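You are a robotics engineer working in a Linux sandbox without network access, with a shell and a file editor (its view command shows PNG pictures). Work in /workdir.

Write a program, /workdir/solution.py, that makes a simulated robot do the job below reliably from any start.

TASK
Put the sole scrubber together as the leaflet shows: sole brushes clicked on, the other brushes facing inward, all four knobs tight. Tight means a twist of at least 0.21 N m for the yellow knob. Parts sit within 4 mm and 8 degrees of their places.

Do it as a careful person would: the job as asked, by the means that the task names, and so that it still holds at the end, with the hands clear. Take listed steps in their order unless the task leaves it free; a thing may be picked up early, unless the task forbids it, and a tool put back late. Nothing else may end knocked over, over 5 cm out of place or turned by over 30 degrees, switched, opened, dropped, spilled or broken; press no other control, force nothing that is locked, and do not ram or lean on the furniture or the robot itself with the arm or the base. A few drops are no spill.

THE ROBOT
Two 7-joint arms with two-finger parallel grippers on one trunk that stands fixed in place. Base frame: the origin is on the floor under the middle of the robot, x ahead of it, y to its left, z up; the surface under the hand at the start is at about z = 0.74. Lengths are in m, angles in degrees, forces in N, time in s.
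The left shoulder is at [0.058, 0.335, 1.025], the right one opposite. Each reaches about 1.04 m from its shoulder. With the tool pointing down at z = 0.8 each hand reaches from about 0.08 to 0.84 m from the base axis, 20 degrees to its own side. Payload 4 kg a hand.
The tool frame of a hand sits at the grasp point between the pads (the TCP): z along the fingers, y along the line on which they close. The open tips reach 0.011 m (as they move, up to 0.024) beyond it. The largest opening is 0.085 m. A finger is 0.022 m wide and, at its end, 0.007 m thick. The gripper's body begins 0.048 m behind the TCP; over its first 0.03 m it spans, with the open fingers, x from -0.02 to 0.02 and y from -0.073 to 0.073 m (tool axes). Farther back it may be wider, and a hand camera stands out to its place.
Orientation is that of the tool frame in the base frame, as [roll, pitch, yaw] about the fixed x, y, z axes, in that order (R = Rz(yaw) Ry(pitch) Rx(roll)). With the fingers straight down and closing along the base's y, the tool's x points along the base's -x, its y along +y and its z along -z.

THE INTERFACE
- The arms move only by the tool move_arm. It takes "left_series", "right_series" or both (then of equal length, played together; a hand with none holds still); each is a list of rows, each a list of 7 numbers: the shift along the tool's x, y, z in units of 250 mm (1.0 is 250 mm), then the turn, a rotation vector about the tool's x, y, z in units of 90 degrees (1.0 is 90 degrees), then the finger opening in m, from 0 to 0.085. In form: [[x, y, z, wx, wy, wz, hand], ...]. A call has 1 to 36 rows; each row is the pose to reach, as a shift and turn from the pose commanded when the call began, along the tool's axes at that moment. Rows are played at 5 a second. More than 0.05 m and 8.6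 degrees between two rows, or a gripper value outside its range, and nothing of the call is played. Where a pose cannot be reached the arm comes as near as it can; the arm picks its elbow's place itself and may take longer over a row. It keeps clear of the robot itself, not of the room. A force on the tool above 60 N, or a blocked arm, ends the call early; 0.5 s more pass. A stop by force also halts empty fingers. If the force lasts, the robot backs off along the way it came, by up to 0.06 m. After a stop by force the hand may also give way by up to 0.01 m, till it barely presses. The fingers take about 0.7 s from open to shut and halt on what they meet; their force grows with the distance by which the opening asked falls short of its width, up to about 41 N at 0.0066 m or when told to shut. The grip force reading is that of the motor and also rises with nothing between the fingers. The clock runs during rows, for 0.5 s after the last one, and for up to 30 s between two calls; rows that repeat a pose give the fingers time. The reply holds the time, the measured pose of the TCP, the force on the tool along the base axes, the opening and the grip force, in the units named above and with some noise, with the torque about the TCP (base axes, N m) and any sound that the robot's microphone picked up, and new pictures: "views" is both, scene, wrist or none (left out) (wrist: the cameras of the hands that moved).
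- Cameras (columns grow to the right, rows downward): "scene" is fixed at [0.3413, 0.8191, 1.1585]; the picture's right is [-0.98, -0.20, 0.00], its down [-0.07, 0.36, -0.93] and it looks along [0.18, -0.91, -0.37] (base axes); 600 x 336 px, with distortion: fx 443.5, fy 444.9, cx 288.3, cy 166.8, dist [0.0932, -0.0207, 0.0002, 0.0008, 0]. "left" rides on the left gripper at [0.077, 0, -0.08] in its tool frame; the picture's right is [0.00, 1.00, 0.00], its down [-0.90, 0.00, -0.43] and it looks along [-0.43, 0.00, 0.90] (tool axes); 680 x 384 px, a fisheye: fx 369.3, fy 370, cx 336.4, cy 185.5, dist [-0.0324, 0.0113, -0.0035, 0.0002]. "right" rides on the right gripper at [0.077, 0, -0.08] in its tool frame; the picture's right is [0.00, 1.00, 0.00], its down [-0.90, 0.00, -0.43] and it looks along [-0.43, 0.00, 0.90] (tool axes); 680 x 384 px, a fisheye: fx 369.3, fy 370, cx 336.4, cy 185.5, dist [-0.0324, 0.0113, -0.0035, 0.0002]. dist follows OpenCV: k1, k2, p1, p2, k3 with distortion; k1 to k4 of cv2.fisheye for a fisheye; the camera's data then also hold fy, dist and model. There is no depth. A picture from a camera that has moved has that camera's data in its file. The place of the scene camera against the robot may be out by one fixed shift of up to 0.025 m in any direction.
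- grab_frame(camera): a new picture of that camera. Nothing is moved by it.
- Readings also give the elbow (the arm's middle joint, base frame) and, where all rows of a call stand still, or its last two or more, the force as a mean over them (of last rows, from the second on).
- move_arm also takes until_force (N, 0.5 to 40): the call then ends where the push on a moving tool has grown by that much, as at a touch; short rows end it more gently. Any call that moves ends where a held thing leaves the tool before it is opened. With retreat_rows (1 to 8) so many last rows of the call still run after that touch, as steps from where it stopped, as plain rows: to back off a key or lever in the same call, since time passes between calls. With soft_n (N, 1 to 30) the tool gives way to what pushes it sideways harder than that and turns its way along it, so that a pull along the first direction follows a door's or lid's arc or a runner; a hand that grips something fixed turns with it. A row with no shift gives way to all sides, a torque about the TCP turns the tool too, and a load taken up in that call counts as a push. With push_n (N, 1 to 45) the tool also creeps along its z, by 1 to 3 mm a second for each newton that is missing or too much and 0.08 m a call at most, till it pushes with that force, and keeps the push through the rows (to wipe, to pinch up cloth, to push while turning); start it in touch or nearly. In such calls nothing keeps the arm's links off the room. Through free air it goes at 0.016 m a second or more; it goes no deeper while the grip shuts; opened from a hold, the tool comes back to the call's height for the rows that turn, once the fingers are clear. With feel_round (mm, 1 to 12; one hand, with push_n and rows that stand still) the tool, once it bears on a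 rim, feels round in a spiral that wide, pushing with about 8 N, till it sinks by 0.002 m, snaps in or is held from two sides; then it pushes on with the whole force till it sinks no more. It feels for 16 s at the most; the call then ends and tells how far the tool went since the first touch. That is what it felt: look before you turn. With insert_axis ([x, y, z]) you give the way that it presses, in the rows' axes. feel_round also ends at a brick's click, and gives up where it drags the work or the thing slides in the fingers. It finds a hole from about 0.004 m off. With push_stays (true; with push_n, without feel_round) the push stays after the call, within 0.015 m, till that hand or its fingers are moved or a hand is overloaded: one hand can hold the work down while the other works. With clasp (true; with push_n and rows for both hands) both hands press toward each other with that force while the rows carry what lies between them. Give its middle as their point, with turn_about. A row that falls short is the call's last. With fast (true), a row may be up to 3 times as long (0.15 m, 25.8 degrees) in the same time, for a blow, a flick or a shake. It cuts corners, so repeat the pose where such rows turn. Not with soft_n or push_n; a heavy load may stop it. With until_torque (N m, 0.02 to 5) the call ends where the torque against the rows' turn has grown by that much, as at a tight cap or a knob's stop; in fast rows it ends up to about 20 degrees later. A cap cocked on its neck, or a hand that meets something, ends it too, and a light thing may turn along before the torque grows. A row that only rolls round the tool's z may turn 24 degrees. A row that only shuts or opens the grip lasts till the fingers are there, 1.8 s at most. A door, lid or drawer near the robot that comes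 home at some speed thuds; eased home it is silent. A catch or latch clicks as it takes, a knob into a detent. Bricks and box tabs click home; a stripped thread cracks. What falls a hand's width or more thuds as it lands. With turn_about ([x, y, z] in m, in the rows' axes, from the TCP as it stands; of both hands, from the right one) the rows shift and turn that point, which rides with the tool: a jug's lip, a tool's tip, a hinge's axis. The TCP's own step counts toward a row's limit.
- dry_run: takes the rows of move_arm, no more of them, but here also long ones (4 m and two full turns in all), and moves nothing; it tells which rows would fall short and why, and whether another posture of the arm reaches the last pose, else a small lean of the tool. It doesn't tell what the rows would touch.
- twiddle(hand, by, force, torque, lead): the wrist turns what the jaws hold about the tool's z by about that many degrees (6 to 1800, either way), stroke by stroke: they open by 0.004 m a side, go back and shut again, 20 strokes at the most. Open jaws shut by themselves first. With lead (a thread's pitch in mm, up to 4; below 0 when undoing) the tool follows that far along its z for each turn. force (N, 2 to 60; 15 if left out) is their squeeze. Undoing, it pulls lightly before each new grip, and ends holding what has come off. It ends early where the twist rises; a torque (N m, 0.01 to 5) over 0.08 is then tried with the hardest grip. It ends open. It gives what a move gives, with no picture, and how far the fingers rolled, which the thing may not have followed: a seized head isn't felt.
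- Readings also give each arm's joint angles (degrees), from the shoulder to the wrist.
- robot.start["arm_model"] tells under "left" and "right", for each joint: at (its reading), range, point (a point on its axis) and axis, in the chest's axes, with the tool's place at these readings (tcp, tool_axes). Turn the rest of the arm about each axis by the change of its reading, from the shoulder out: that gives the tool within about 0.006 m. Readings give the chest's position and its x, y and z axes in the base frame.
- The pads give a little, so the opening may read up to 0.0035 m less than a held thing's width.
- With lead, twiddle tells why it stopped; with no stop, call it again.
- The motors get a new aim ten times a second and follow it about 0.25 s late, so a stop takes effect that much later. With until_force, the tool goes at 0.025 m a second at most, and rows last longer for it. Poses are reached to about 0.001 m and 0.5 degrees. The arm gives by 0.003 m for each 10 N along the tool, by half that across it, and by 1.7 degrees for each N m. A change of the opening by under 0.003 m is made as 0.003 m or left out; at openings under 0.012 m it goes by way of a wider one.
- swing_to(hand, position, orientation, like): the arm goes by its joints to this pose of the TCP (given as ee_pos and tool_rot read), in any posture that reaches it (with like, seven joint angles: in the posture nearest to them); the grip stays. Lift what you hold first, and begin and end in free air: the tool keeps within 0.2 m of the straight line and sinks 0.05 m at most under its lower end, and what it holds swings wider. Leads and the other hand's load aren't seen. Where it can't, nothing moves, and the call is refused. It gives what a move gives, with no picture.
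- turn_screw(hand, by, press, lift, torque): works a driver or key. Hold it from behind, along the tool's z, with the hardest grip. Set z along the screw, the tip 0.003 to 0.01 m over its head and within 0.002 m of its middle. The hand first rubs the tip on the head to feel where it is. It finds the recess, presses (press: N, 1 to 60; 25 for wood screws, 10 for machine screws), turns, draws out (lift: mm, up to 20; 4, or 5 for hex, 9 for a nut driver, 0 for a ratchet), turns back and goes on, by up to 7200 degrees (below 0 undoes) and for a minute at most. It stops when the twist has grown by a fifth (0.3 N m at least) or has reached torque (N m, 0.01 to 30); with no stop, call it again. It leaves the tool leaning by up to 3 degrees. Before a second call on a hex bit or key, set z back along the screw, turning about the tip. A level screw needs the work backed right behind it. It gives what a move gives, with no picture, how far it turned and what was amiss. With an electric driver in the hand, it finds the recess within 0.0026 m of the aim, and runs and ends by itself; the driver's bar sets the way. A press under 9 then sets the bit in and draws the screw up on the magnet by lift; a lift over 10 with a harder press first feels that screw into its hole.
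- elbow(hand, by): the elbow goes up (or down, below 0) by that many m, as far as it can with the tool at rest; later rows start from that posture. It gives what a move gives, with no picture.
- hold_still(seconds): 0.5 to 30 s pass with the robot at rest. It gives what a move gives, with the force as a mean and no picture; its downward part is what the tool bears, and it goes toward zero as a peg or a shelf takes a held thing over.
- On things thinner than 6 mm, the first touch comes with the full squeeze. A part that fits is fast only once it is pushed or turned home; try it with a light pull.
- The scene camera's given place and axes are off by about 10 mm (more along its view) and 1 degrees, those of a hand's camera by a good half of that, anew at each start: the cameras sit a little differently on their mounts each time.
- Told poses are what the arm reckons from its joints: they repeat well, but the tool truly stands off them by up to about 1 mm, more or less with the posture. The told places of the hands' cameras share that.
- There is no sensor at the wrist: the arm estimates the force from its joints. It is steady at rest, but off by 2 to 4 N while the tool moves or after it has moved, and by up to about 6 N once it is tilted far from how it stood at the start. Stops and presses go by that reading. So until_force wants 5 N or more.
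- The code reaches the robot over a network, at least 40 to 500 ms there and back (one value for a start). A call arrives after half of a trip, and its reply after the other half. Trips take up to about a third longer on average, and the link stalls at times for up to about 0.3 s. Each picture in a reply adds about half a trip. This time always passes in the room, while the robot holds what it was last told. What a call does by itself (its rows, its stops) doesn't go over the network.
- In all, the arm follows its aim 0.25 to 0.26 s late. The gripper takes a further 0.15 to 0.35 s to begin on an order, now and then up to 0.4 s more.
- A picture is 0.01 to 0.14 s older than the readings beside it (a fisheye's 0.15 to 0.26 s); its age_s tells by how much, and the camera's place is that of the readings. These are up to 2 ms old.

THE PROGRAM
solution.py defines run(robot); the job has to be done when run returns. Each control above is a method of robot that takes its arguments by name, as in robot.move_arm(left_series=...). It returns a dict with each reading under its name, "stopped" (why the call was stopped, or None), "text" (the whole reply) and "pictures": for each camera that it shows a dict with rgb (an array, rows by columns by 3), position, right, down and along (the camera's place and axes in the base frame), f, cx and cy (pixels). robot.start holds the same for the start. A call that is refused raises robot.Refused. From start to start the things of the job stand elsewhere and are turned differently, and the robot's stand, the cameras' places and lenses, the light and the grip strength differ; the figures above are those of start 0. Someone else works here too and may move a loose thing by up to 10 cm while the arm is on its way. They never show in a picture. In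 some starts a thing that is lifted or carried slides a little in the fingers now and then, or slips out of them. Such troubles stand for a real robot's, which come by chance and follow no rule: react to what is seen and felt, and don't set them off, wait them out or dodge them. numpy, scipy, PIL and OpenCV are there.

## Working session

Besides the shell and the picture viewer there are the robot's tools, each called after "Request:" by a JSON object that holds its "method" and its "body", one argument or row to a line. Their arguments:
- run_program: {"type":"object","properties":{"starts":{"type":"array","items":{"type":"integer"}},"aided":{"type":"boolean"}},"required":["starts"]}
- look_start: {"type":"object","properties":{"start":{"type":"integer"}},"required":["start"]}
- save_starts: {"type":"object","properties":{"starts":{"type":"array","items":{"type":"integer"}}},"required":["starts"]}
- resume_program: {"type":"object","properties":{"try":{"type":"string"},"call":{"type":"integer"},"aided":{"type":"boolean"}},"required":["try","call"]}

Start 0 reads:
time_s: 0.0
left_ee_pos: [0.5002, 0.2124, 1.0384]
left_tool_rot: [179.9, -0.1, 180.0]
left_contact_force: [0.0, 0.0, 0.0]
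left_ft_torque: [0.0, 0.0, 0.0]
left_grip_width: 0.0852
left_finger_force: 0.0
left_joint angles: [-24.4, 38.4, -73.4, 80.5, 36.5, 87.5, 133.2]
left_elbow: [0.2891, 0.445, 1.359]
right_ee_pos: [0.443, -0.1237, 1.1278]
right_tool_rot: [-180.0, 0.0, 179.9]
right_contact_force: [0.0, 0.0, 0.0]
right_ft_torque: [0.0, 0.0, 0.0]
right_grip_width: 0.0852
right_finger_force: 0.1
right_joint angles: [11.5, 18.5, -25.0, 71.0, 7.8, 92.1, 144.8]
right_elbow: [0.1901, -0.31, 1.4249]
chest position: [-0.0002, -0.0, 1.0247]
chest axes: [[1.0, 0.0, 0.0], [0.0, 1.0, 0.0], [0.0, 0.0, 1.0]]
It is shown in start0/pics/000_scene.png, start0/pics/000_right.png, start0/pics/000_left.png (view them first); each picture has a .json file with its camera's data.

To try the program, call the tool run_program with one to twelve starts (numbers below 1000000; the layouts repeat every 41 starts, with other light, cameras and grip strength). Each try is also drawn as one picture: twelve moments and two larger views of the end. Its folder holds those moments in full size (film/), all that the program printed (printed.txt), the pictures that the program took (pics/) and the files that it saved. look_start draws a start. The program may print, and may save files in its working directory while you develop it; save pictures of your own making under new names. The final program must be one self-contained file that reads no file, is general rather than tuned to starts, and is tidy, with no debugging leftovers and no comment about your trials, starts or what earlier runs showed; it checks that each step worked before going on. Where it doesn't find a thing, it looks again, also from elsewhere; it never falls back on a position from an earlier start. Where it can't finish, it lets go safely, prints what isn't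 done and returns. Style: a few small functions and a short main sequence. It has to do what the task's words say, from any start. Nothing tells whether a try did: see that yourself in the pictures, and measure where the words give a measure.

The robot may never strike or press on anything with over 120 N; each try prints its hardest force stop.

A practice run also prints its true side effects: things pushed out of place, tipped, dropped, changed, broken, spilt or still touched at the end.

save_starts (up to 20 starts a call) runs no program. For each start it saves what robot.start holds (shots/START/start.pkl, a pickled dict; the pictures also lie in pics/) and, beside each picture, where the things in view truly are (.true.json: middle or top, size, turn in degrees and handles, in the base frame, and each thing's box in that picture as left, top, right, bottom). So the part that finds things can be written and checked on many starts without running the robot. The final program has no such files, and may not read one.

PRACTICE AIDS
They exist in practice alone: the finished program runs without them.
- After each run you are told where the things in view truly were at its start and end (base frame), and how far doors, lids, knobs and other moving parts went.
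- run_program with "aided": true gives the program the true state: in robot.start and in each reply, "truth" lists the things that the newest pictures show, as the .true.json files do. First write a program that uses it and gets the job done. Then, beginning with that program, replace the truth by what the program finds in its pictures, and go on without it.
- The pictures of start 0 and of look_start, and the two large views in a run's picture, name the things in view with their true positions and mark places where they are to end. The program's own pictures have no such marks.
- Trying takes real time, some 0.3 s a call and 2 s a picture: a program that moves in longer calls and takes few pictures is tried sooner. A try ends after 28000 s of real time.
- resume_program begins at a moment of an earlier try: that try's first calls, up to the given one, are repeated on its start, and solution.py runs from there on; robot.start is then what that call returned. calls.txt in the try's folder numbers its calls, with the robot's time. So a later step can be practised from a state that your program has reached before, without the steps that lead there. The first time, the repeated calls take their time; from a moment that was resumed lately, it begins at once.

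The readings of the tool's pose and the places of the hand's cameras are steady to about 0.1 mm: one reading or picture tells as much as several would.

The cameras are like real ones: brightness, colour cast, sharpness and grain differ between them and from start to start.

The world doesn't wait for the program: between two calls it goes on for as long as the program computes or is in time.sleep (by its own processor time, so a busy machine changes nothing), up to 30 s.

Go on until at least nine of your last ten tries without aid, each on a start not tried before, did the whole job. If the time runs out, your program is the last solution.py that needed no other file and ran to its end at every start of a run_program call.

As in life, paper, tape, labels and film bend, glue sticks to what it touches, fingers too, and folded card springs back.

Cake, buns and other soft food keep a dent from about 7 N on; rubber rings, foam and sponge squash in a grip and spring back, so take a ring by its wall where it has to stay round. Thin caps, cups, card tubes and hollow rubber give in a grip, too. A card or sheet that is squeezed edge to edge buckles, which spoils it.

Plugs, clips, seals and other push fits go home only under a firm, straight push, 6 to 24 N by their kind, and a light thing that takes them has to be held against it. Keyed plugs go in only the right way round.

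```bash
cd /workdir && ls -laR . | head -50 && cat start0/pics/*.json
```

```text
.:
total 16
drwxr-xr-x  4 agent agent 4096 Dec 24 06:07 .
drwxr-xr-x 22 root  root  4096 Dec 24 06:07 ..
drwxr-xr-x  2 agent agent 4096 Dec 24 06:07 pics
drwxr-xr-x  3 agent agent 4096 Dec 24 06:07 start0

./pics:
total 8
drwxr-xr-x 2 agent agent 4096 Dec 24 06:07 .
drwxr-xr-x 4 agent agent 4096 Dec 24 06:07 ..

./start0:
total 12
drwxr-xr-x 3 agent agent 4096 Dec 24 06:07 .
drwxr-xr-x 4 agent agent 4096 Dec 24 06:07 ..
drwxr-xr-x 2 agent agent 4096 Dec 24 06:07 pics

./start0/pics:
total 1052
drwxr-xr-x 2 agent agent   4096 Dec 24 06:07 .
drwxr-xr-x 3 agent agent   4096 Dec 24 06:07 ..
-rw-r--r-- 1 agent agent    272 Jan  1  1970 000_left.json
-rw-r--r-- 1 agent agent 374182 Jan  1  1970 000_left.png
-rw-r--r-- 1 agent agent    274 Jan  1  1970 000_right.json
-rw-r--r-- 1 agent agent 396275 Jan  1  1970 000_right.png
-rw-r--r-- 1 agent agent    277 Jan  1  1970 000_scene.json
-rw-r--r-- 1 agent agent 279130 Jan  1  1970 000_scene.png
{"position": [0.4233, 0.2126, 1.1186], "right": [0.0004, 1.0, 0.0005], "down": [0.9025, -0.0005, 0.4307], "along": [0.4307, 0.0003, -0.9025], "f": 369.3, "cx": 336.4, "cy": 185.5, "fy": 370.0, "dist": [-0.0324, 0.0113, -0.0035, 0.0002], "model": "fisheye", "age_s": 0.227}{"position": [0.3666, -0.1233, 1.2077], "right": [0.0022, 1.0, -0.0006], "down": [0.9017, -0.0018, 0.4323], "along": [0.4323, -0.0016, -0.9017], "f": 369.3, "cx": 336.4, "cy": 185.5, "fy": 370.0, "dist": [-0.0324, 0.0113, -0.0035, 0.0002], "model": "fisheye", "age_s": 0.22}{"position": [0.3413, 0.8191, 1.1585], "right": [-0.9806, -0.1961, 0.0], "down": [-0.0719, 0.3594, -0.9304], "along": [0.1824, -0.9124, -0.3665], "f": 443.5, "cx": 288.3, "cy": 166.8, "fy": 444.9, "dist": [0.0932, -0.0207,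 0.0002, 0.0008, 0], "model": "radial", "age_s": 0.035}
```

View /workdir/start0/pics/000_scene.png

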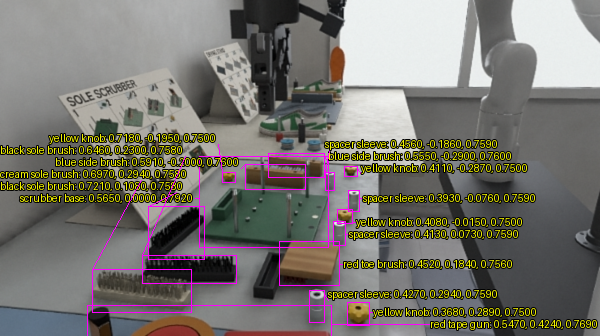

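View /workdir/start0/pics/000_right.png

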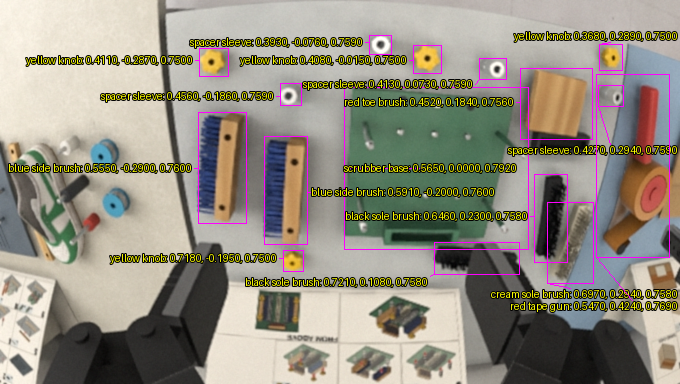

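View /workdir/start0/pics/000_left.png

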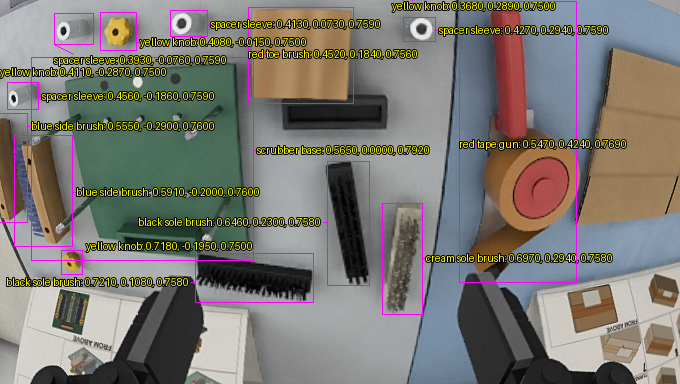

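Request:
{"method": "save_starts", "body": {
  "starts": [0,1,2,3,4,5,6,7,8,9,10,11,12,13,14,15,16,17,18,19]
}}

```text
shots/0: start.pkl, pics/000_scene.true.json, pics/000_right.true.json, pics/000_left.true.json
shots/1: start.pkl, pics/000_scene.true.json, pics/000_right.true.json, pics/000_left.true.json
shots/2: start.pkl, pics/000_scene.true.json, pics/000_right.true.json, pics/000_left.true.json
shots/3: start.pkl, pics/000_scene.true.json, pics/000_right.true.json, pics/000_left.true.json
shots/4: start.pkl, pics/000_scene.true.json, pics/000_right.true.json, pics/000_left.true.json
shots/5: start.pkl, pics/000_scene.true.json, pics/000_right.true.json, pics/000_left.true.json
shots/6: start.pkl, pics/000_scene.true.json, pics/000_right.true.json, pics/000_left.true.json
shots/7: start.pkl, pics/000_scene.true.json, pics/000_right.true.json, pics/000_left.true.json
shots/8: start.pkl, pics/000_scene.true.json, pics/000_right.true.json, pics/000_left.true.json
shots/9: start.pkl, pics/000_scene.true.json, pics/000_right.true.json, pics/000_left.true.json
shots/10: start.pkl, pics/000_scene.true.json, pics/000_right.true.json, pics/000_left.true.json
shots/11: start.pkl, pics/000_scene.true.json, pics/000_right.true.json, pics/000_left.true.json
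shots/12: start.pkl, pics/000_scene.true.json, pics/000_right.true.json, pics/000_left.true.json
shots/13: start.pkl, pics/000_scene.true.json, pics/000_right.true.json, pics/000_left.true.json
shots/14: start.pkl, pics/000_scene.true.json, pics/000_right.true.json, pics/000_left.true.json
shots/15: start.pkl, pics/000_scene.true.json, pics/000_right.true.json, pics/000_left.true.json
shots/16: start.pkl, pics/000_scene.true.json, pics/000_right.true.json, pics/000_left.true.json
shots/17: start.pkl, pics/000_scene.true.json, pics/000_right.true.json, pics/000_left.true.json
shots/18: start.pkl, pics/000_scene.true.json, pics/000_right.true.json, pics/000_left.true.json
shots/19: start.pkl, pics/000_scene.true.json, pics/000_right.true.json, pics/000_left.true.json
```

Request:
{"method": "look_start", "body": {
  "start": 1
}}

```text
time_s: 0.0
left_ee_pos: [0.459, 0.2895, 1.1036]
left_tool_rot: [-180.0, 0.0, 179.9]
left_contact_force: [0.0, 0.0, 0.0]
left_ft_torque: [0.0, 0.0, 0.0]
left_grip_width: 0.0852
left_finger_force: 0.0
left_joint angles: [135.2, -45.0, 74.9, 83.8, 44.9, 105.1, 128.5]
left_elbow: [0.2751, 0.5291, 1.327]
right_ee_pos: [0.4452, -0.1165, 1.077]
right_tool_rot: [179.9, 0.1, 180.0]
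right_contact_force: [0.0, 0.0, 0.0]
right_ft_torque: [0.0, 0.0, 0.0]
right_grip_width: 0.0852
right_finger_force: 0.0
right_joint angles: [8.4, 20.4, -30.2, 78.7, 10.2, 83.5, 141.9]
right_elbow: [0.203, -0.315, 1.42]
chest position: [0.0001, -0.0001, 1.025]
chest axes: [[1.0, 0.0, 0.0], [0.0, 1.0, 0.0], [0.0, 0.0, 1.0]]
pictures: runs/002_start1/pics/000_scene.png, runs/002_start1/pics/000_right.png, runs/002_start1/pics/000_left.png
```

```bash
cd /workdir && ls -R shots/0 runs && python3 -c "
import json,pickle
d=json.load(open('shots/0/pics/000_right.true.json'))
print(json.dumps(d,indent=0)[:100])
for t in (d if isinstance(d,list) else d.values()): print(t)
s=pickle.load(open('shots/0/start.pkl','rb'))
for k,v in s.items():
    if k!='pictures': print(k, v)
print({k:{a:(b if a!='rgb' else b.shape) for a,b in v.items()} for k,v in s['pictures'].items()})
"; nproc; free -g; python3 -c "import cv2,scipy,numpy,sys; print(cv2.__version__,scipy.__version__,numpy.__version__,sys.version)"; pip list 2>/dev/null
```

```text
runs:
002_start1

runs/002_start1:
pics

runs/002_start1/pics:
000_left.json
000_left.png
000_right.json
000_right.png
000_scene.json
000_scene.png

shots/0:
pics
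start.pkl

shots/0/pics:
000_left.json
000_left.png
000_left.true.json
000_right.json
000_right.png
000_right.true.json
000_scene.json
000_scene.png
000_scene.true.json
{
"time_s": 0.0,
"things": [
{
"name": "scrubber base",
"centre": [
0.565,
0.0,
0.792
],
"size": [
0
0.0
[{'name': 'scrubber base', 'centre': [0.565, 0.0, 0.792], 'size': [0.225, 0.22, 0.104], 'yaw': -92.0, 'tilt': 0, 'foot_top_z': [0.74, 0.844], 'box': [344, 87, 528, 249]}, {'name': 'red toe brush', 'centre': [0.452, 0.184, 0.756], 'size': [0.09, 0.032, 0.085], 'yaw': 87.0, 'tilt': 90, 'foot_top_z': [0.74, 0.772], 'box': [520, 68, 592, 139]}, {'name': 'blue side brush', 'centre': [0.591, -0.2, 0.76], 'size': [0.05, 0.148, 0.04], 'yaw': -96.0, 'tilt': 1, 'foot_top_z': [0.74, 0.78], 'box': [264, 136, 307, 244]}, {'name': 'blue side brush', 'centre': [0.555, -0.29, 0.76], 'size': [0.05, 0.148, 0.04], 'yaw': -101.0, 'tilt': 1, 'foot_top_z': [0.74, 0.78], 'box': [198, 112, 246, 223]}, {'name': 'spacer sleeve', 'centre': [0.413, 0.073, 0.759], 'size': [0.021, 0.02, 0.039], 'yaw': -18.0, 'tilt': 0, 'foot_top_z': [0.74, 0.779], 'box': [479, 58, 506, 79]}, {'name': 'spacer sleeve', 'centre': [0.427, 0.294, 0.759], 'size': [0.021, 0.02, 0.039], 'yaw': 124.0, 'tilt': 0, 'foot_top_z': [0.74, 0.779], 'box': [598, 85, 623, 106]}, {'name': 'spacer sleeve', 'centre': [0.393, -0.076, 0.759], 'size': [0.021, 0.02, 0.039], 'yaw': 144.0, 'tilt': 0, 'foot_top_z': [0.74, 0.779], 'box': [369, 35, 391, 54]}, {'name': 'spacer sleeve', 'centre': [0.456, -0.186, 0.759], 'size': [0.021, 0.02, 0.039], 'yaw': 54.0, 'tilt': 0, 'foot_top_z': [0.74, 0.779], 'box': [280, 83, 301, 105]}, {'name': 'black sole brush', 'centre': [0.721, 0.108, 0.758], 'size': [0.028, 0.15, 0.036], 'yaw': -9.0, 'tilt': 0, 'foot_top_z': [0.74, 0.776], 'box': [434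, 242, 519, 274]}, {'name': 'cream sole brush', 'centre': [0.697, 0.294, 0.758], 'size': [0.028, 0.15, 0.036], 'yaw': 87.0, 'tilt': 0, 'foot_top_z': [0.74, 0.776], 'box': [547, 202, 593, 283]}, {'name': 'black sole brush', 'centre': [0.646, 0.23, 0.758], 'size': [0.028, 0.15, 0.036], 'yaw': 99.0, 'tilt': 0, 'foot_top_z': [0.74, 0.776], 'box': [534, 174, 567, 262]}, {'name': 'yellow knob', 'centre': [0.408, -0.015, 0.75], 'size': [0.033, 0.029, 0.02], 'yaw': 108.0, 'tilt': 0, 'foot_top_z': [0.74, 0.76], 'box': [413, 45, 441, 73]}, {'name': 'yellow knob', 'centre': [0.368, 0.289, 0.75], 'size': [0.033, 0.029, 0.02], 'yaw': 4.0, 'tilt': 0, 'foot_top_z': [0.74, 0.76], 'box': [599, 44, 622, 70]}, {'name': 'yellow knob', 'centre': [0.411, -0.287, 0.75], 'size': [0.033, 0.029, 0.02], 'yaw': 41.0, 'tilt': 0, 'foot_top_z': [0.74, 0.76], 'box': [199, 48, 228, 76]}, {'name': 'yellow knob', 'centre': [0.718, -0.195, 0.75], 'size': [0.033, 0.029, 0.02], 'yaw': -89.0, 'tilt': 0, 'foot_top_z': [0.74, 0.76], 'box': [283, 250, 303, 271]}, {'name': 'red tape gun', 'centre': [0.547, 0.424, 0.769], 'size': [0.307, 0.125, 0.058], 'yaw': 10.0, 'tilt': 0, 'foot_top_z': [0.74, 0.798], 'handles': [[0.458, 0.391, 0.769]], 'box': [596, 74, 669, 257]}]
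stopped None
text time_s: 0.0
left_ee_pos: [0.5002, 0.2124, 1.0384]
left_tool_rot: [179.9, -0.1, 180.0]
left_contact_force: [0.0, 0.0, 0.0]
left_ft_torque: [0.0, 0.0, 0.0]
left_grip_width: 0.0852
left_finger_force: 0.0
left_joint angles: [-24.4, 38.4, -73.4, 80.5, 36.5, 87.5, 133.2]
left_elbow: [0.2891, 0.445, 1.359]
right_ee_pos: [0.443, -0.1237, 1.1278]
right_tool_rot: [-180.0, 0.0, 179.9]
right_contact_force: [0.0, 0.0, 0.0]
right_ft_torque: [0.0, 0.0, 0.0]
right_grip_width: 0.0852
right_finger_force: 0.1
right_joint angles: [11.5, 18.5, -25.0, 71.0, 7.8, 92.1, 144.8]
right_elbow: [0.1901, -0.31, 1.4249]
chest position: [-0.0002, -0.0, 1.0247]
chest axes: [[1.0, 0.0, 0.0], [0.0, 1.0, 0.0], [0.0, 0.0, 1.0]]
time_s 0.0
left_ee_pos [0.5002, 0.2124, 1.0384]
left_tool_rot [179.9, -0.1, 180.0]
left_contact_force [0.0, 0.0, 0.0]
left_ft_torque [0.0, 0.0, 0.0]
left_grip_width 0.0852
left_finger_force 0.0
left_joint angles [-24.4, 38.4, -73.4, 80.5, 36.5, 87.5, 133.2]
left_elbow [0.2891, 0.445, 1.359]
right_ee_pos [0.443, -0.1237, 1.1278]
right_tool_rot [-180.0, 0.0, 179.9]
right_contact_force [0.0, 0.0, 0.0]
right_ft_torque [0.0, 0.0, 0.0]
right_grip_width 0.0852
right_finger_force 0.1
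right_joint angles [11.5, 18.5, -25.0, 71.0, 7.8, 92.1, 144.8]
right_elbow [0.1901, -0.31, 1.4249]
chest position [-0.0002, -0.0, 1.0247]
chest axes [[1.0, 0.0, 0.0], [0.0, 1.0, 0.0], [0.0, 0.0, 1.0]]
arm_model {'left': {'at': [-24.38, 38.35, -73.44, 80.54, 36.54, 87.46, 133.19], 'range': [[-175.0, 175.0], [-126.0, 126.0], [-175.0, 175.0], [2.0, 145.0], [-175.0, 175.0], [-117.0, 117.0], [-175.0, 175.0]], 'point': [[0.06, 0.33, -0.1284], [0.0578, 0.3349, 0.0], [0.1741, 0.3946, 0.165], [0.2893, 0.4449, 0.3337], [0.4283, 0.2895, 0.328], [0.5006, 0.2122, 0.3232], [0.5003, 0.2123, 0.1558]], 'axis': [[0.0, 0.0, -1.0], [-0.4128, 0.9108, 0.0], [0.5652, 0.2562, 0.7842], [0.567, 0.5699, -0.5948], [0.684, -0.7281, -0.0456], [0.7288, 0.6847, 0.0], [-0.0009, 0.001, -1.0]], 'slides': [False, False, False, False, False, False, False], 'tcp': [0.5002, 0.2124, 0.0137], 'tool_axes': [[-1.0, -0.0004, 0.0009], [-0.0004, 1.0, 0.001], [-0.0009, 0.001, -1.0]]}, 'right': {'at': [11.49, 18.51, -25.04, 70.98, 7.77, 92.1, 144.84], 'range': [[-175.0, 175.0], [-126.0, 126.0], [-175.0, 175.0], [2.0, 145.0], [-175.0, 175.0], [-117.0, 117.0], [-175.0, 175.0]], 'point': [[0.06, -0.33, -0.1284], [0.0611, -0.3353, 0.0], [0.1278, -0.3282, 0.1995], [0.1896, -0.3098, 0.3998], [0.3564, -0.1849, 0.4084], [0.4429, -0.1239, 0.4124], [0.4429, -0.1238, 0.2449]], 'axis': [[0.0, 0.0, 1.0], [-0.1992, 0.98, 0.0], [-0.3112, -0.0632, -0.9483], [-0.5737, 0.808, 0.1344], [-0.8177, -0.5745, -0.0371], [-0.5748, 0.8183, -0.0007], [-0.0008, 0.0002, 1.0]], 'slides': [False, False, False, False, False, False, False], 'tcp': [0.4431, -0.1238, 0.1029], 'tool_axes': [[-1.0, 0.0013, -0.0008], [0.0013, 1.0, -0.0002], [0.0008, -0.0002, -1.0]]}}
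{'scene': {'position': array([0.3413, 0.8191, 1.1585]), 'right': array([-0.9806, -0.1961,  0.    ]), 'down': array([-0.0719,  0.3594, -0.9304]), 'along': array([ 0.1824, -0.9124, -0.3665]), 'f': 443.5, 'cx': 288.3, 'cy': 166.8, 'fy': 444.9, 'dist': array([ 0.0932, -0.0207,  0.0002,  0.0008,  0.    ]), 'model': 'radial', 'age_s': 0.035, 'rgb': (336, 600, 3)}, 'right': {'position': array([ 0.3666, -0.1233,  1.2077]), 'right': array([ 2.2e-03,  1.0e+00, -6.0e-04]), 'down': array([ 0.9017, -0.0018,  0.4323]), 'along': array([ 0.4323, -0.0016, -0.9017]), 'f': 369.3, 'cx': 336.4, 'cy': 185.5, 'fy': 370.0, 'dist': array([-0.0324,  0.0113, -0.0035,  0.0002]), 'model': 'fisheye', 'age_s': 0.22, 'rgb': (384, 680, 3)}, 'left': {'position': array([0.4233, 0.2126, 1.1186]), 'right': array([4.e-04, 1.e+00, 5.e-04]), 'down': array([ 9.025e-01, -5.000e-04,  4.307e-01]), 'along': array([ 4.307e-01,  3.000e-04, -9.025e-01]), 'f': 369.3, 'cx': 336.4, 'cy': 185.5, 'fy': 370.0, 'dist': array([-0.0324,  0.0113, -0.0035,  0.0002]), 'model': 'fisheye', 'age_s': 0.227, 'rgb': (384, 680, 3)}}
2
               total        used        free      shared  buff/cache   available
Mem:               3           0           3           0           0           3
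Swap:              0           0           0
4.12.0 1.16.1 2.3.5 3.13.15 (main, Aug  5 2026, 12:25:43) [GCC 15.3.0]
```

View /workdir/runs/002_start1/pics/000_scene.png

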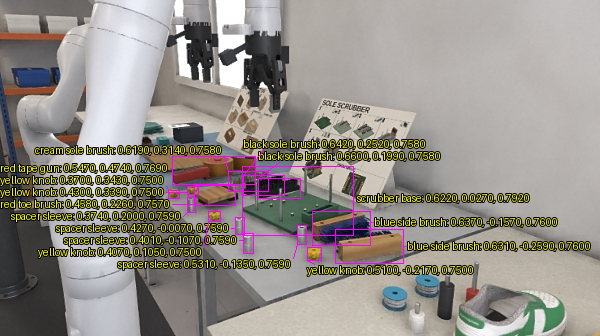

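View /workdir/runs/002_start1/pics/000_right.png

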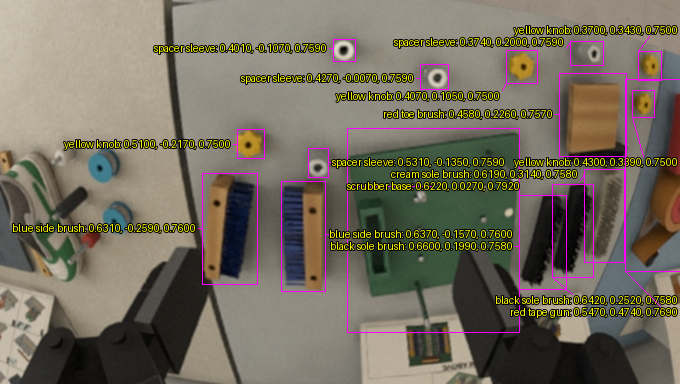

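Request:
{"method": "save_starts", "body": {
  "starts": [20,21,22,23,24,25,26,27,28,29]
}}

```text
shots/20: start.pkl, pics/000_scene.true.json, pics/000_right.true.json, pics/000_left.true.json
shots/21: start.pkl, pics/000_scene.true.json, pics/000_right.true.json, pics/000_left.true.json
shots/22: start.pkl, pics/000_scene.true.json, pics/000_right.true.json, pics/000_left.true.json
shots/23: start.pkl, pics/000_scene.true.json, pics/000_right.true.json, pics/000_left.true.json
shots/24: start.pkl, pics/000_scene.true.json, pics/000_right.true.json, pics/000_left.true.json
shots/25: start.pkl, pics/000_scene.true.json, pics/000_right.true.json, pics/000_left.true.json
shots/26: start.pkl, pics/000_scene.true.json, pics/000_right.true.json, pics/000_left.true.json
shots/27: start.pkl, pics/000_scene.true.json, pics/000_right.true.json, pics/000_left.true.json
shots/28: start.pkl, pics/000_scene.true.json, pics/000_right.true.json, pics/000_left.true.json
shots/29: start.pkl, pics/000_scene.true.json, pics/000_right.true.json, pics/000_left.true.json
```

```bash
cd /workdir && mkdir -p dev && cat > dev/sheet.py <<'EOF'
import pickle,cv2,numpy as np,sys
def sheet(starts,cam,out,cols=3):
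    ims=[]
    for s in starts:
        d=pickle.load(open(f'shots/{s}/start.pkl','rb'))
        im=d['pictures'][cam]['rgb'][:,:,::-1].copy()
        im=cv2.resize(im,(680,384))
        cv2.putText(im,str(s),(5,20),0,0.7,(0,0,255),2)
        ims.append(im)
    while len(ims)%cols: ims.append(np.zeros_like(ims[0]))
    cv2.imwrite(out,np.vstack([np.hstack(ims[i:i+cols]) for i in range(0,len(ims),cols)]))
sheet(range(0,9),'right','dev/s_r0.png')
sheet(range(9,18),'right','dev/s_r1.png')
sheet(range(0,9),'left','dev/s_l0.png')
sheet(range(0,9),'scene','dev/s_s0.png')
EOF
python3 dev/sheet.py
```

```text
(no output)
```

View /workdir/dev/s_r0.png

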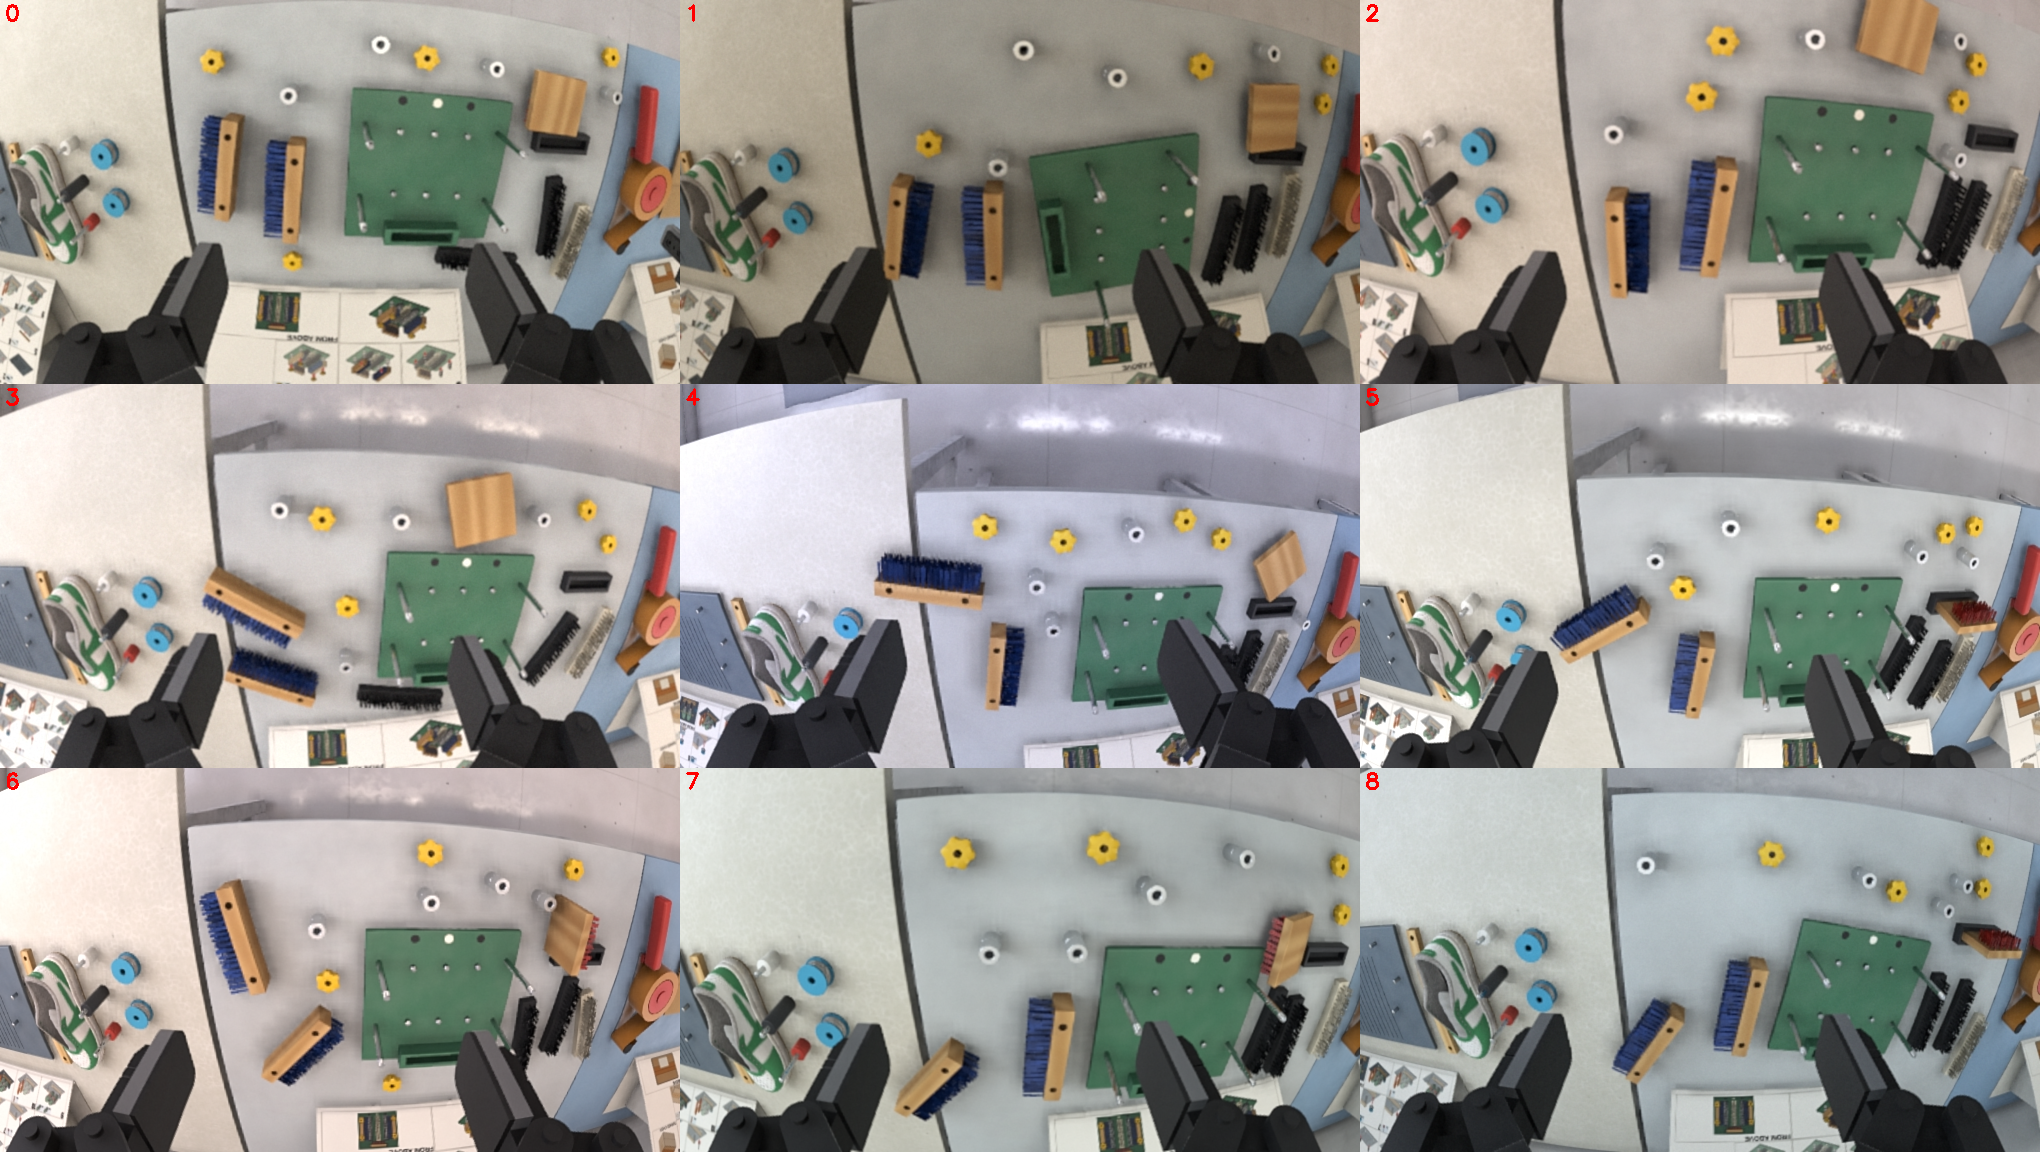

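View /workdir/dev/s_s0.png

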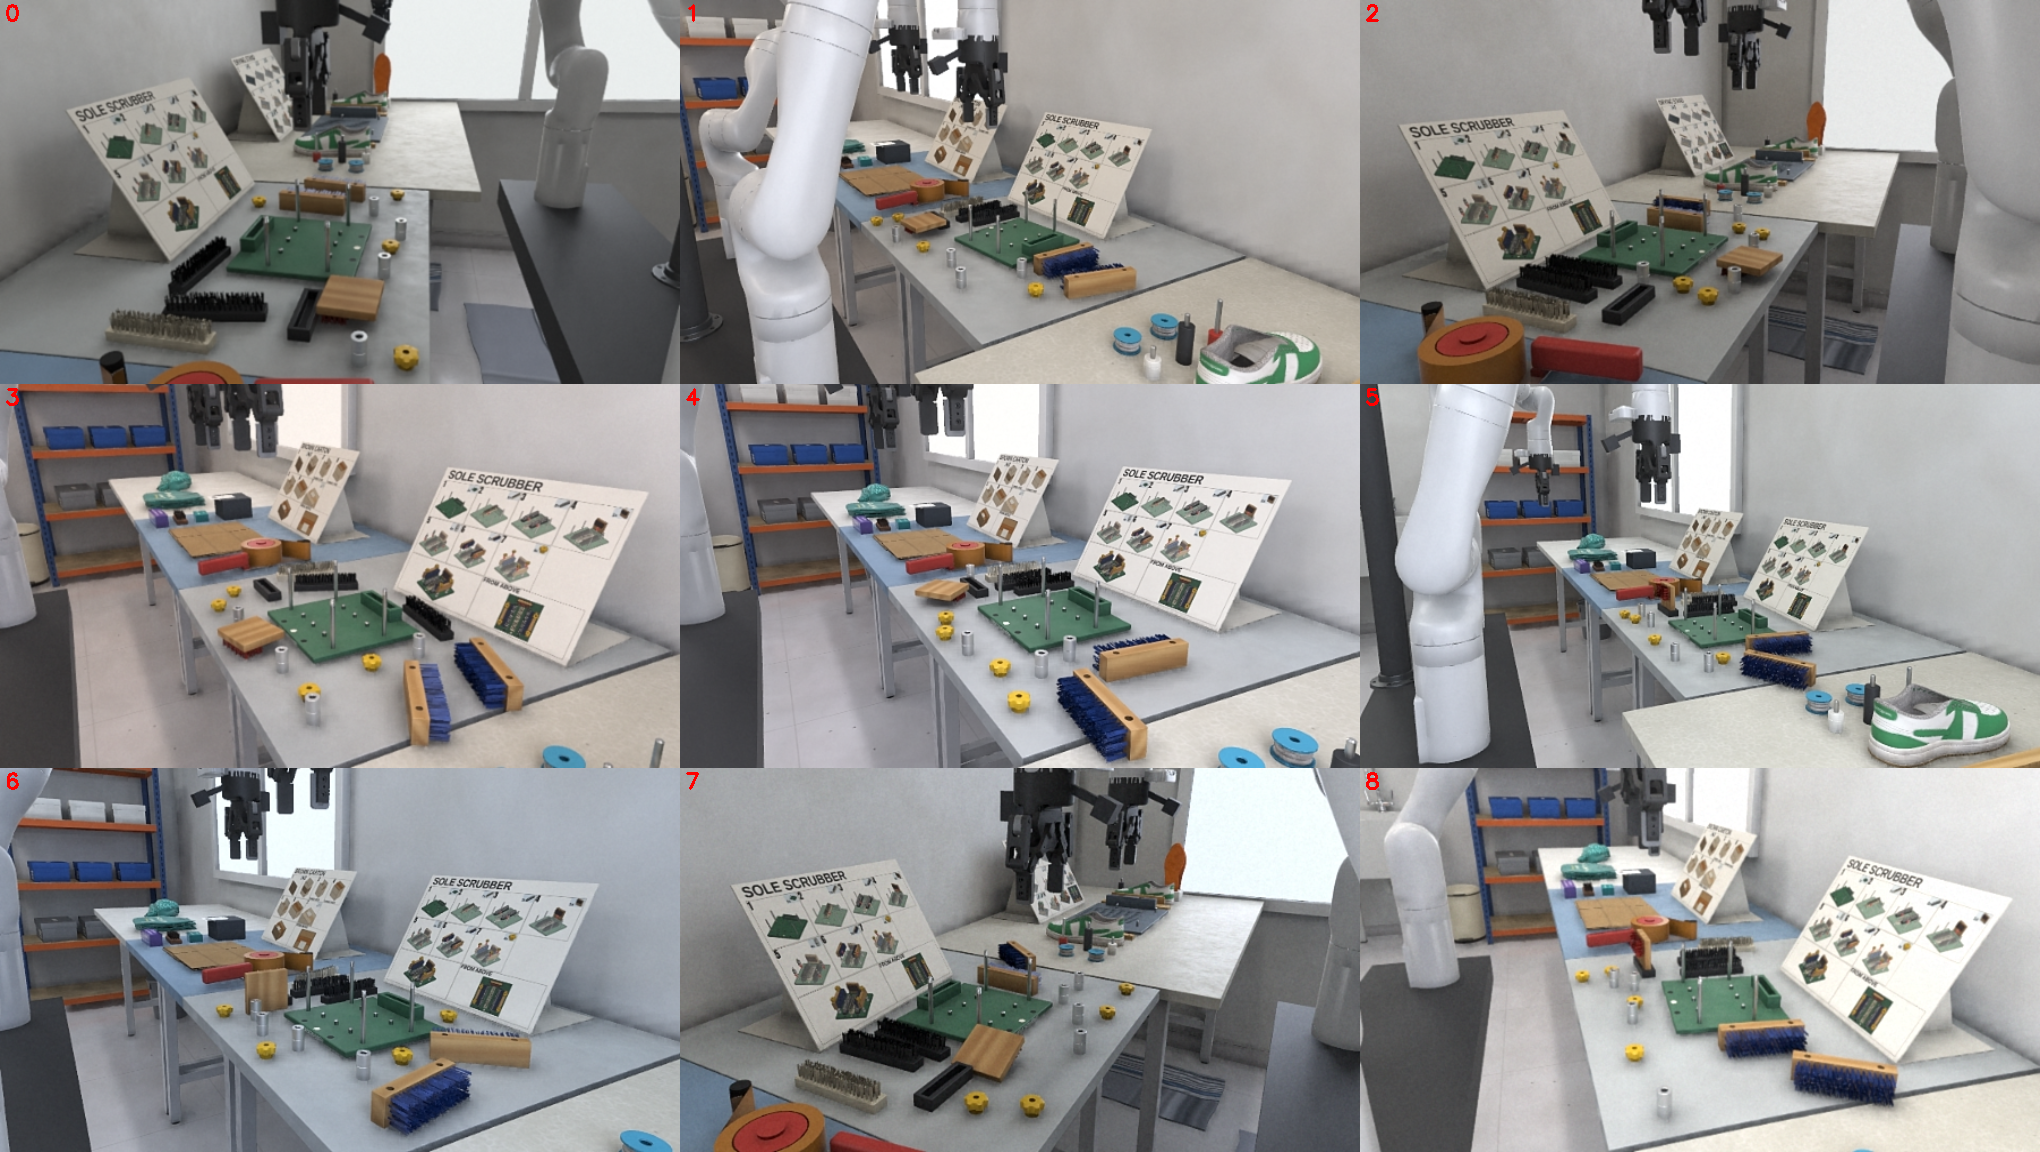

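```bash
cd /workdir && cat > dev/truth.py <<'EOF'
import json,glob
def things(s):
    out=[]
    for c in ('scene','right','left'):
        for t in json.load(open(f'/workdir/shots/{s}/pics/000_{c}.true.json'))['things']:
            if not any(o['name']==t['name'] and o['centre']==t['centre'] for o in out): out.append(t)
    return out
if __name__=='__main__':
    for name in ('scrubber base','red toe brush'):
        print(name)
        for s in range(30):
            for t in things(s):
                if t['name']==name: print(s,t['centre'],t['size'],t['yaw'],t['tilt'],t['foot_top_z'],{k:v for k,v in t.items() if k not in('name','centre','size','yaw','tilt','foot_top_z','box')})
    import numpy as np,collections
    D=collections.defaultdict(list)
    for s in range(30):
        for t in things(s): D[t['name']].append(t['centre']+[t['tilt']])
    for k,v in D.items():
        v=np.array(v); print(k,len(v),v.min(0),v.max(0))
EOF
python3 dev/truth.py
```

```text
scrubber base
0 [0.565, 0.0, 0.792] [0.225, 0.22, 0.104] -92.0 0 [0.74, 0.844] {}
1 [0.622, 0.027, 0.792] [0.225, 0.22, 0.104] -170.0 0 [0.74, 0.844] {}
2 [0.595, -0.077, 0.792] [0.225, 0.22, 0.104] -91.0 0 [0.74, 0.844] {}
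3 [0.628, -0.02, 0.792] [0.225, 0.22, 0.104] -90.0 0 [0.74, 0.844] {}
4 [0.679, -0.021, 0.792] [0.225, 0.22, 0.104] -89.0 0 [0.74, 0.844] {}
5 [0.678, 0.03, 0.792] [0.225, 0.22, 0.104] -90.0 0 [0.74, 0.844] {}
6 [0.636, -0.016, 0.792] [0.225, 0.22, 0.104] -89.0 0 [0.74, 0.844] {}
7 [0.662, -0.078, 0.792] [0.225, 0.22, 0.104] -90.0 0 [0.74, 0.844] {}
8 [0.622, 0.035, 0.792] [0.225, 0.22, 0.104] -98.0 0 [0.74, 0.844] {}
9 [0.615, -0.124, 0.792] [0.225, 0.22, 0.104] -88.0 0 [0.74, 0.844] {}
10 [0.737, -0.021, 0.792] [0.225, 0.22, 0.104] -94.0 0 [0.74, 0.844] {}
11 [0.697, -0.02, 0.792] [0.225, 0.22, 0.104] -95.0 0 [0.74, 0.844] {}
12 [0.678, 0.03, 0.792] [0.225, 0.22, 0.104] -90.0 0 [0.74, 0.844] {}
13 [0.641, -0.085, 0.792] [0.225, 0.22, 0.104] -87.0 0 [0.74, 0.844] {}
14 [0.676, 0.072, 0.792] [0.225, 0.22, 0.104] -88.0 0 [0.74, 0.844] {}
15 [0.668, -0.073, 0.792] [0.225, 0.22, 0.104] -100.0 0 [0.74, 0.844] {}
16 [0.578, 0.03, 0.792] [0.225, 0.22, 0.104] -90.0 0 [0.74, 0.844] {}
17 [0.583, -0.08, 0.792] [0.225, 0.22, 0.104] -94.0 0 [0.74, 0.844] {}
18 [0.605, -0.088, 0.792] [0.225, 0.22, 0.104] -88.0 0 [0.74, 0.844] {}
19 [0.653, -0.068, 0.792] [0.225, 0.22, 0.104] -87.0 0 [0.74, 0.844] {}
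20 [0.605, -0.021, 0.792] [0.225, 0.22, 0.104] -91.0 0 [0.74, 0.844] {}
21 [0.578, -0.07, 0.792] [0.225, 0.22, 0.104] -90.0 0 [0.74, 0.844] {}
22 [0.578, -0.07, 0.792] [0.225, 0.22, 0.104] -90.0 0 [0.74, 0.844] {}
23 [0.681, -0.072, 0.792] [0.225, 0.22, 0.104] -88.0 0 [0.74, 0.844] {}
24 [0.578, -0.008, 0.792] [0.225, 0.22, 0.104] -85.0 0 [0.74, 0.844] {}
25 [0.622, -0.014, 0.792] [0.225, 0.22, 0.104] -87.0 0 [0.74, 0.844] {}
26 [0.68, -0.013, 0.792] [0.225, 0.22, 0.104] -87.0 0 [0.74, 0.844] {}
27 [0.697, 0.017, 0.792] [0.225, 0.22, 0.104] -95.0 0 [0.74, 0.844] {}
28 [0.576, 0.032, 0.792] [0.225, 0.22, 0.104] -86.0 0 [0.74, 0.844] {}
29 [0.669, -0.034, 0.792] [0.225, 0.22, 0.104] -88.0 0 [0.74, 0.844] {}
red toe brush
0 [0.452, 0.184, 0.756] [0.09, 0.032, 0.085] 87.0 90 [0.74, 0.772] {}
1 [0.458, 0.226, 0.757] [0.09, 0.032, 0.085] -172.0 90 [0.74, 0.774] {}
2 [0.389, -0.04, 0.756] [0.09, 0.032, 0.085] 80.0 90 [0.74, 0.772] {}
3 [0.45, -0.013, 0.756] [0.09, 0.032, 0.085] -75.0 90 [0.74, 0.772] {}
4 [0.528, 0.191, 0.756] [0.09, 0.032, 0.085] 130.0 90 [0.74, 0.772] {}
5 [0.604, 0.265, 0.786] [0.09, 0.032, 0.085] -90.0 0 [0.744, 0.829] {}
6 [0.515, 0.164, 0.782] [0.09, 0.032, 0.085] 180.0 0 [0.74, 0.825] {}
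7 [0.546, 0.068, 0.756] [0.09, 0.032, 0.085] -1.0 65 [0.724, 0.789] {}
8 [0.504, 0.265, 0.786] [0.09, 0.032, 0.085] -90.0 0 [0.744, 0.829] {}
9 [0.437, 0.102, 0.756] [0.09, 0.032, 0.085] 100.0 90 [0.74, 0.772] {}
10 [0.591, 0.285, 0.757] [0.09, 0.032, 0.085] 174.0 92 [0.74, 0.775] {}
11 [0.604, 0.215, 0.786] [0.09, 0.032, 0.085] -90.0 0 [0.744, 0.829] {}
12 [0.604, 0.265, 0.786] [0.09, 0.032, 0.085] -90.0 0 [0.744, 0.829] {}
13 [0.595, 0.089, 0.757] [0.09, 0.032, 0.085] 7.0 92 [0.74, 0.775] {}
14 [0.583, 0.353, 0.758] [0.09, 0.032, 0.085] -108.0 92 [0.74, 0.775] {}
15 [0.494, 0.242, 0.756] [0.09, 0.032, 0.085] -90.0 90 [0.74, 0.772] {}
16 [0.427, 0.257, 0.756] [0.09, 0.032, 0.085] -27.0 90 [0.74, 0.772] {}
17 [0.554, 0.165, 0.786] [0.09, 0.032, 0.085] -90.0 0 [0.744, 0.829] {}
18 [0.413, 0.013, 0.756] [0.09, 0.032, 0.085] -121.0 90 [0.74, 0.772] {}
19 [0.604, 0.165, 0.786] [0.09, 0.032, 0.085] -90.0 0 [0.744, 0.829] {}
20 [0.504, 0.215, 0.786] [0.09, 0.032, 0.085] -90.0 0 [0.744, 0.829] {}
21 [0.504, 0.165, 0.786] [0.09, 0.032, 0.085] -90.0 0 [0.744, 0.829] {}
22 [0.504, 0.165, 0.786] [0.09, 0.032, 0.085] -90.0 0 [0.744, 0.829] {}
23 [0.588, 0.211, 0.77] [0.09, 0.032, 0.085] 112.0 42 [0.728, 0.813] {}
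24 [0.392, 0.038, 0.756] [0.09, 0.032, 0.085] 174.0 90 [0.74, 0.772] {}
25 [0.554, 0.215, 0.786] [0.09, 0.032, 0.085] -90.0 0 [0.744, 0.829] {}
26 [0.554, 0.215, 0.786] [0.09, 0.032, 0.085] -90.0 0 [0.744, 0.829] {}
27 [0.534, 0.204, 0.756] [0.09, 0.032, 0.085] 41.0 90 [0.74, 0.772] {}
28 [0.504, 0.265, 0.786] [0.09, 0.032, 0.085] -90.0 0 [0.744, 0.829] {}
29 [0.42, 0.191, 0.756] [0.09, 0.032, 0.085] -85.0 90 [0.74, 0.772] {}Traceback (most recent call last):
  File "/workdir/dev/truth.py", line 17, in <module>
    for t in things(s): D[t['name']].append(t['centre']+[t['tilt']])
                                                         ~^^^^^^^^
KeyError: 'tilt'
```

```bash
cd /workdir && sed -i "s/t\['tilt'\]\])/t.get('tilt',-1)])/" dev/truth.py && python3 dev/truth.py | tail -14
cat > dev/base.py <<'EOF'
import numpy as np, cv2, pickle
from scipy.spatial.transform import Rotation as Rot

def down(yaw=0.0):
    return Rot.from_euler('z', yaw, degrees=True).as_matrix() @ np.diag([-1.0, 1.0, -1.0])

def rot(axis, deg):
    a = np.asarray(axis, float)
    return Rot.from_rotvec(a / np.linalg.norm(a) * np.radians(deg)).as_matrix()

class Arm:
    def __init__(s, robot, side, state):
        s.r, s.side, s.state = robot, side, state
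        s.sync()
        s.w = 0.085
    def sync(s):
        s.p = np.array(s.state['r'][s.side + '_ee_pos'], float)
        s.R = Rot.from_euler('xyz', s.state['r'][s.side + '_tool_rot'], degrees=True).as_matrix()
    def rows(s, p, R, w, step=0.045, turn=8.0, minrows=1):
        d = s.R.T @ (p - s.p); rv = Rot.from_matrix(s.R.T @ R).as_rotvec(degrees=True)
        n = int(max(minrows, np.ceil(np.linalg.norm(d) / step), np.ceil(np.linalg.norm(rv) / turn)))
        return [[*(d * k / n / 0.25), *(rv * k / n / 90), w] for k in range(1, n + 1)]
    def go(s, p=None, R=None, w=None, step=0.045, turn=8.0, minrows=1, hold=0, **kw):
        p = s.p if p is None else np.array(p, float); R = s.R if R is None else R
        w = s.w if w is None else w
        rows = s.rows(p, R, w, step, turn, minrows)
        rows += [rows[-1]] * hold
        if len(rows) > 36:
            mp = (s.p + p) / 2; mR = s.R @ Rot.from_rotvec(Rot.from_matrix(s.R.T @ R).as_rotvec() / 2).as_matrix()
            s.go(mp, mR, w, step, turn)
            return s.go(p, R, w, step, turn, hold=hold, **kw)
        r = s.r.move_arm(**{s.side + '_series': [[float(x) for x in q] for q in rows]}, **kw)
        s.state['r'] = r; s.w = w
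        s.p, s.R = p, R
        if r['stopped'] or kw.keys() - {'views'}:
            s.sync()
        return r
    def look(s):
        return s.r.grab_frame(camera=s.side)['pictures'][s.side]
EOF
cat dev/base.py > solution.py; cat >> solution.py <<'EOF'

def run(robot):
    st = {'r': robot.start}
    L, R = Arm(robot, 'left', st), Arm(robot, 'right', st)
    print([t for t in robot.start.get('truth', [])][:1] if isinstance(robot.start.get('truth'), list) else robot.start.get('truth'))
    r = L.go([0.4, 0.4, 1.1], down())
    print(r['text']); print(r.keys())
    # camera looks along the leaflet's normal
    for y, x, z in ((0.0, 0.66, 1.02), (-0.07, 0.76, 1.05), (0.07, 0.76, 1.05), (-0.07, 0.72, 0.95), (0.07, 0.72, 0.95)):
        r = R.go([x, y, z], rot([0, 1, 0], -35) @ down())
        print(r['text'])
        R.look()
EOF
```

```text
26 [0.554, 0.215, 0.786] [0.09, 0.032, 0.085] -90.0 0 [0.744, 0.829] {}
27 [0.534, 0.204, 0.756] [0.09, 0.032, 0.085] 41.0 90 [0.74, 0.772] {}
28 [0.504, 0.265, 0.786] [0.09, 0.032, 0.085] -90.0 0 [0.744, 0.829] {}
29 [0.42, 0.191, 0.756] [0.09, 0.032, 0.085] -85.0 90 [0.74, 0.772] {}
scrubber base 30 [ 0.565 -0.124  0.792  0.   ] [0.737 0.072 0.792 0.   ]
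red toe brush 30 [ 0.389 -0.04   0.756  0.   ] [ 0.604  0.353  0.786 92.   ]
blue side brush 60 [ 0.501 -0.448  0.76   1.   ] [ 0.817 -0.106  0.76   1.   ]
spacer sleeve 120 [ 0.37  -0.375  0.759  0.   ] [0.829 0.316 0.759 0.   ]
black sole brush 60 [ 0.614 -0.088  0.758  0.   ] [0.8   0.309 0.758 0.   ]
cream sole brush 30 [0.619 0.173 0.758 0.   ] [0.809 0.368 0.758 0.   ]
yellow knob 120 [ 0.366 -0.359  0.75   0.   ] [0.802 0.393 0.75  0.   ]
red tape gun 17 [0.547 0.324 0.769 0.   ] [0.647 0.474 0.769 0.   ]
lace spool 8 [ 0.535 -0.54   0.752  0.   ] [ 0.635 -0.49   0.752  0.   ]
brown carton right bottom flap 1 [ 0.558  0.67   0.744 -1.   ] [ 0.558  0.67   0.744 -1.   ]
```

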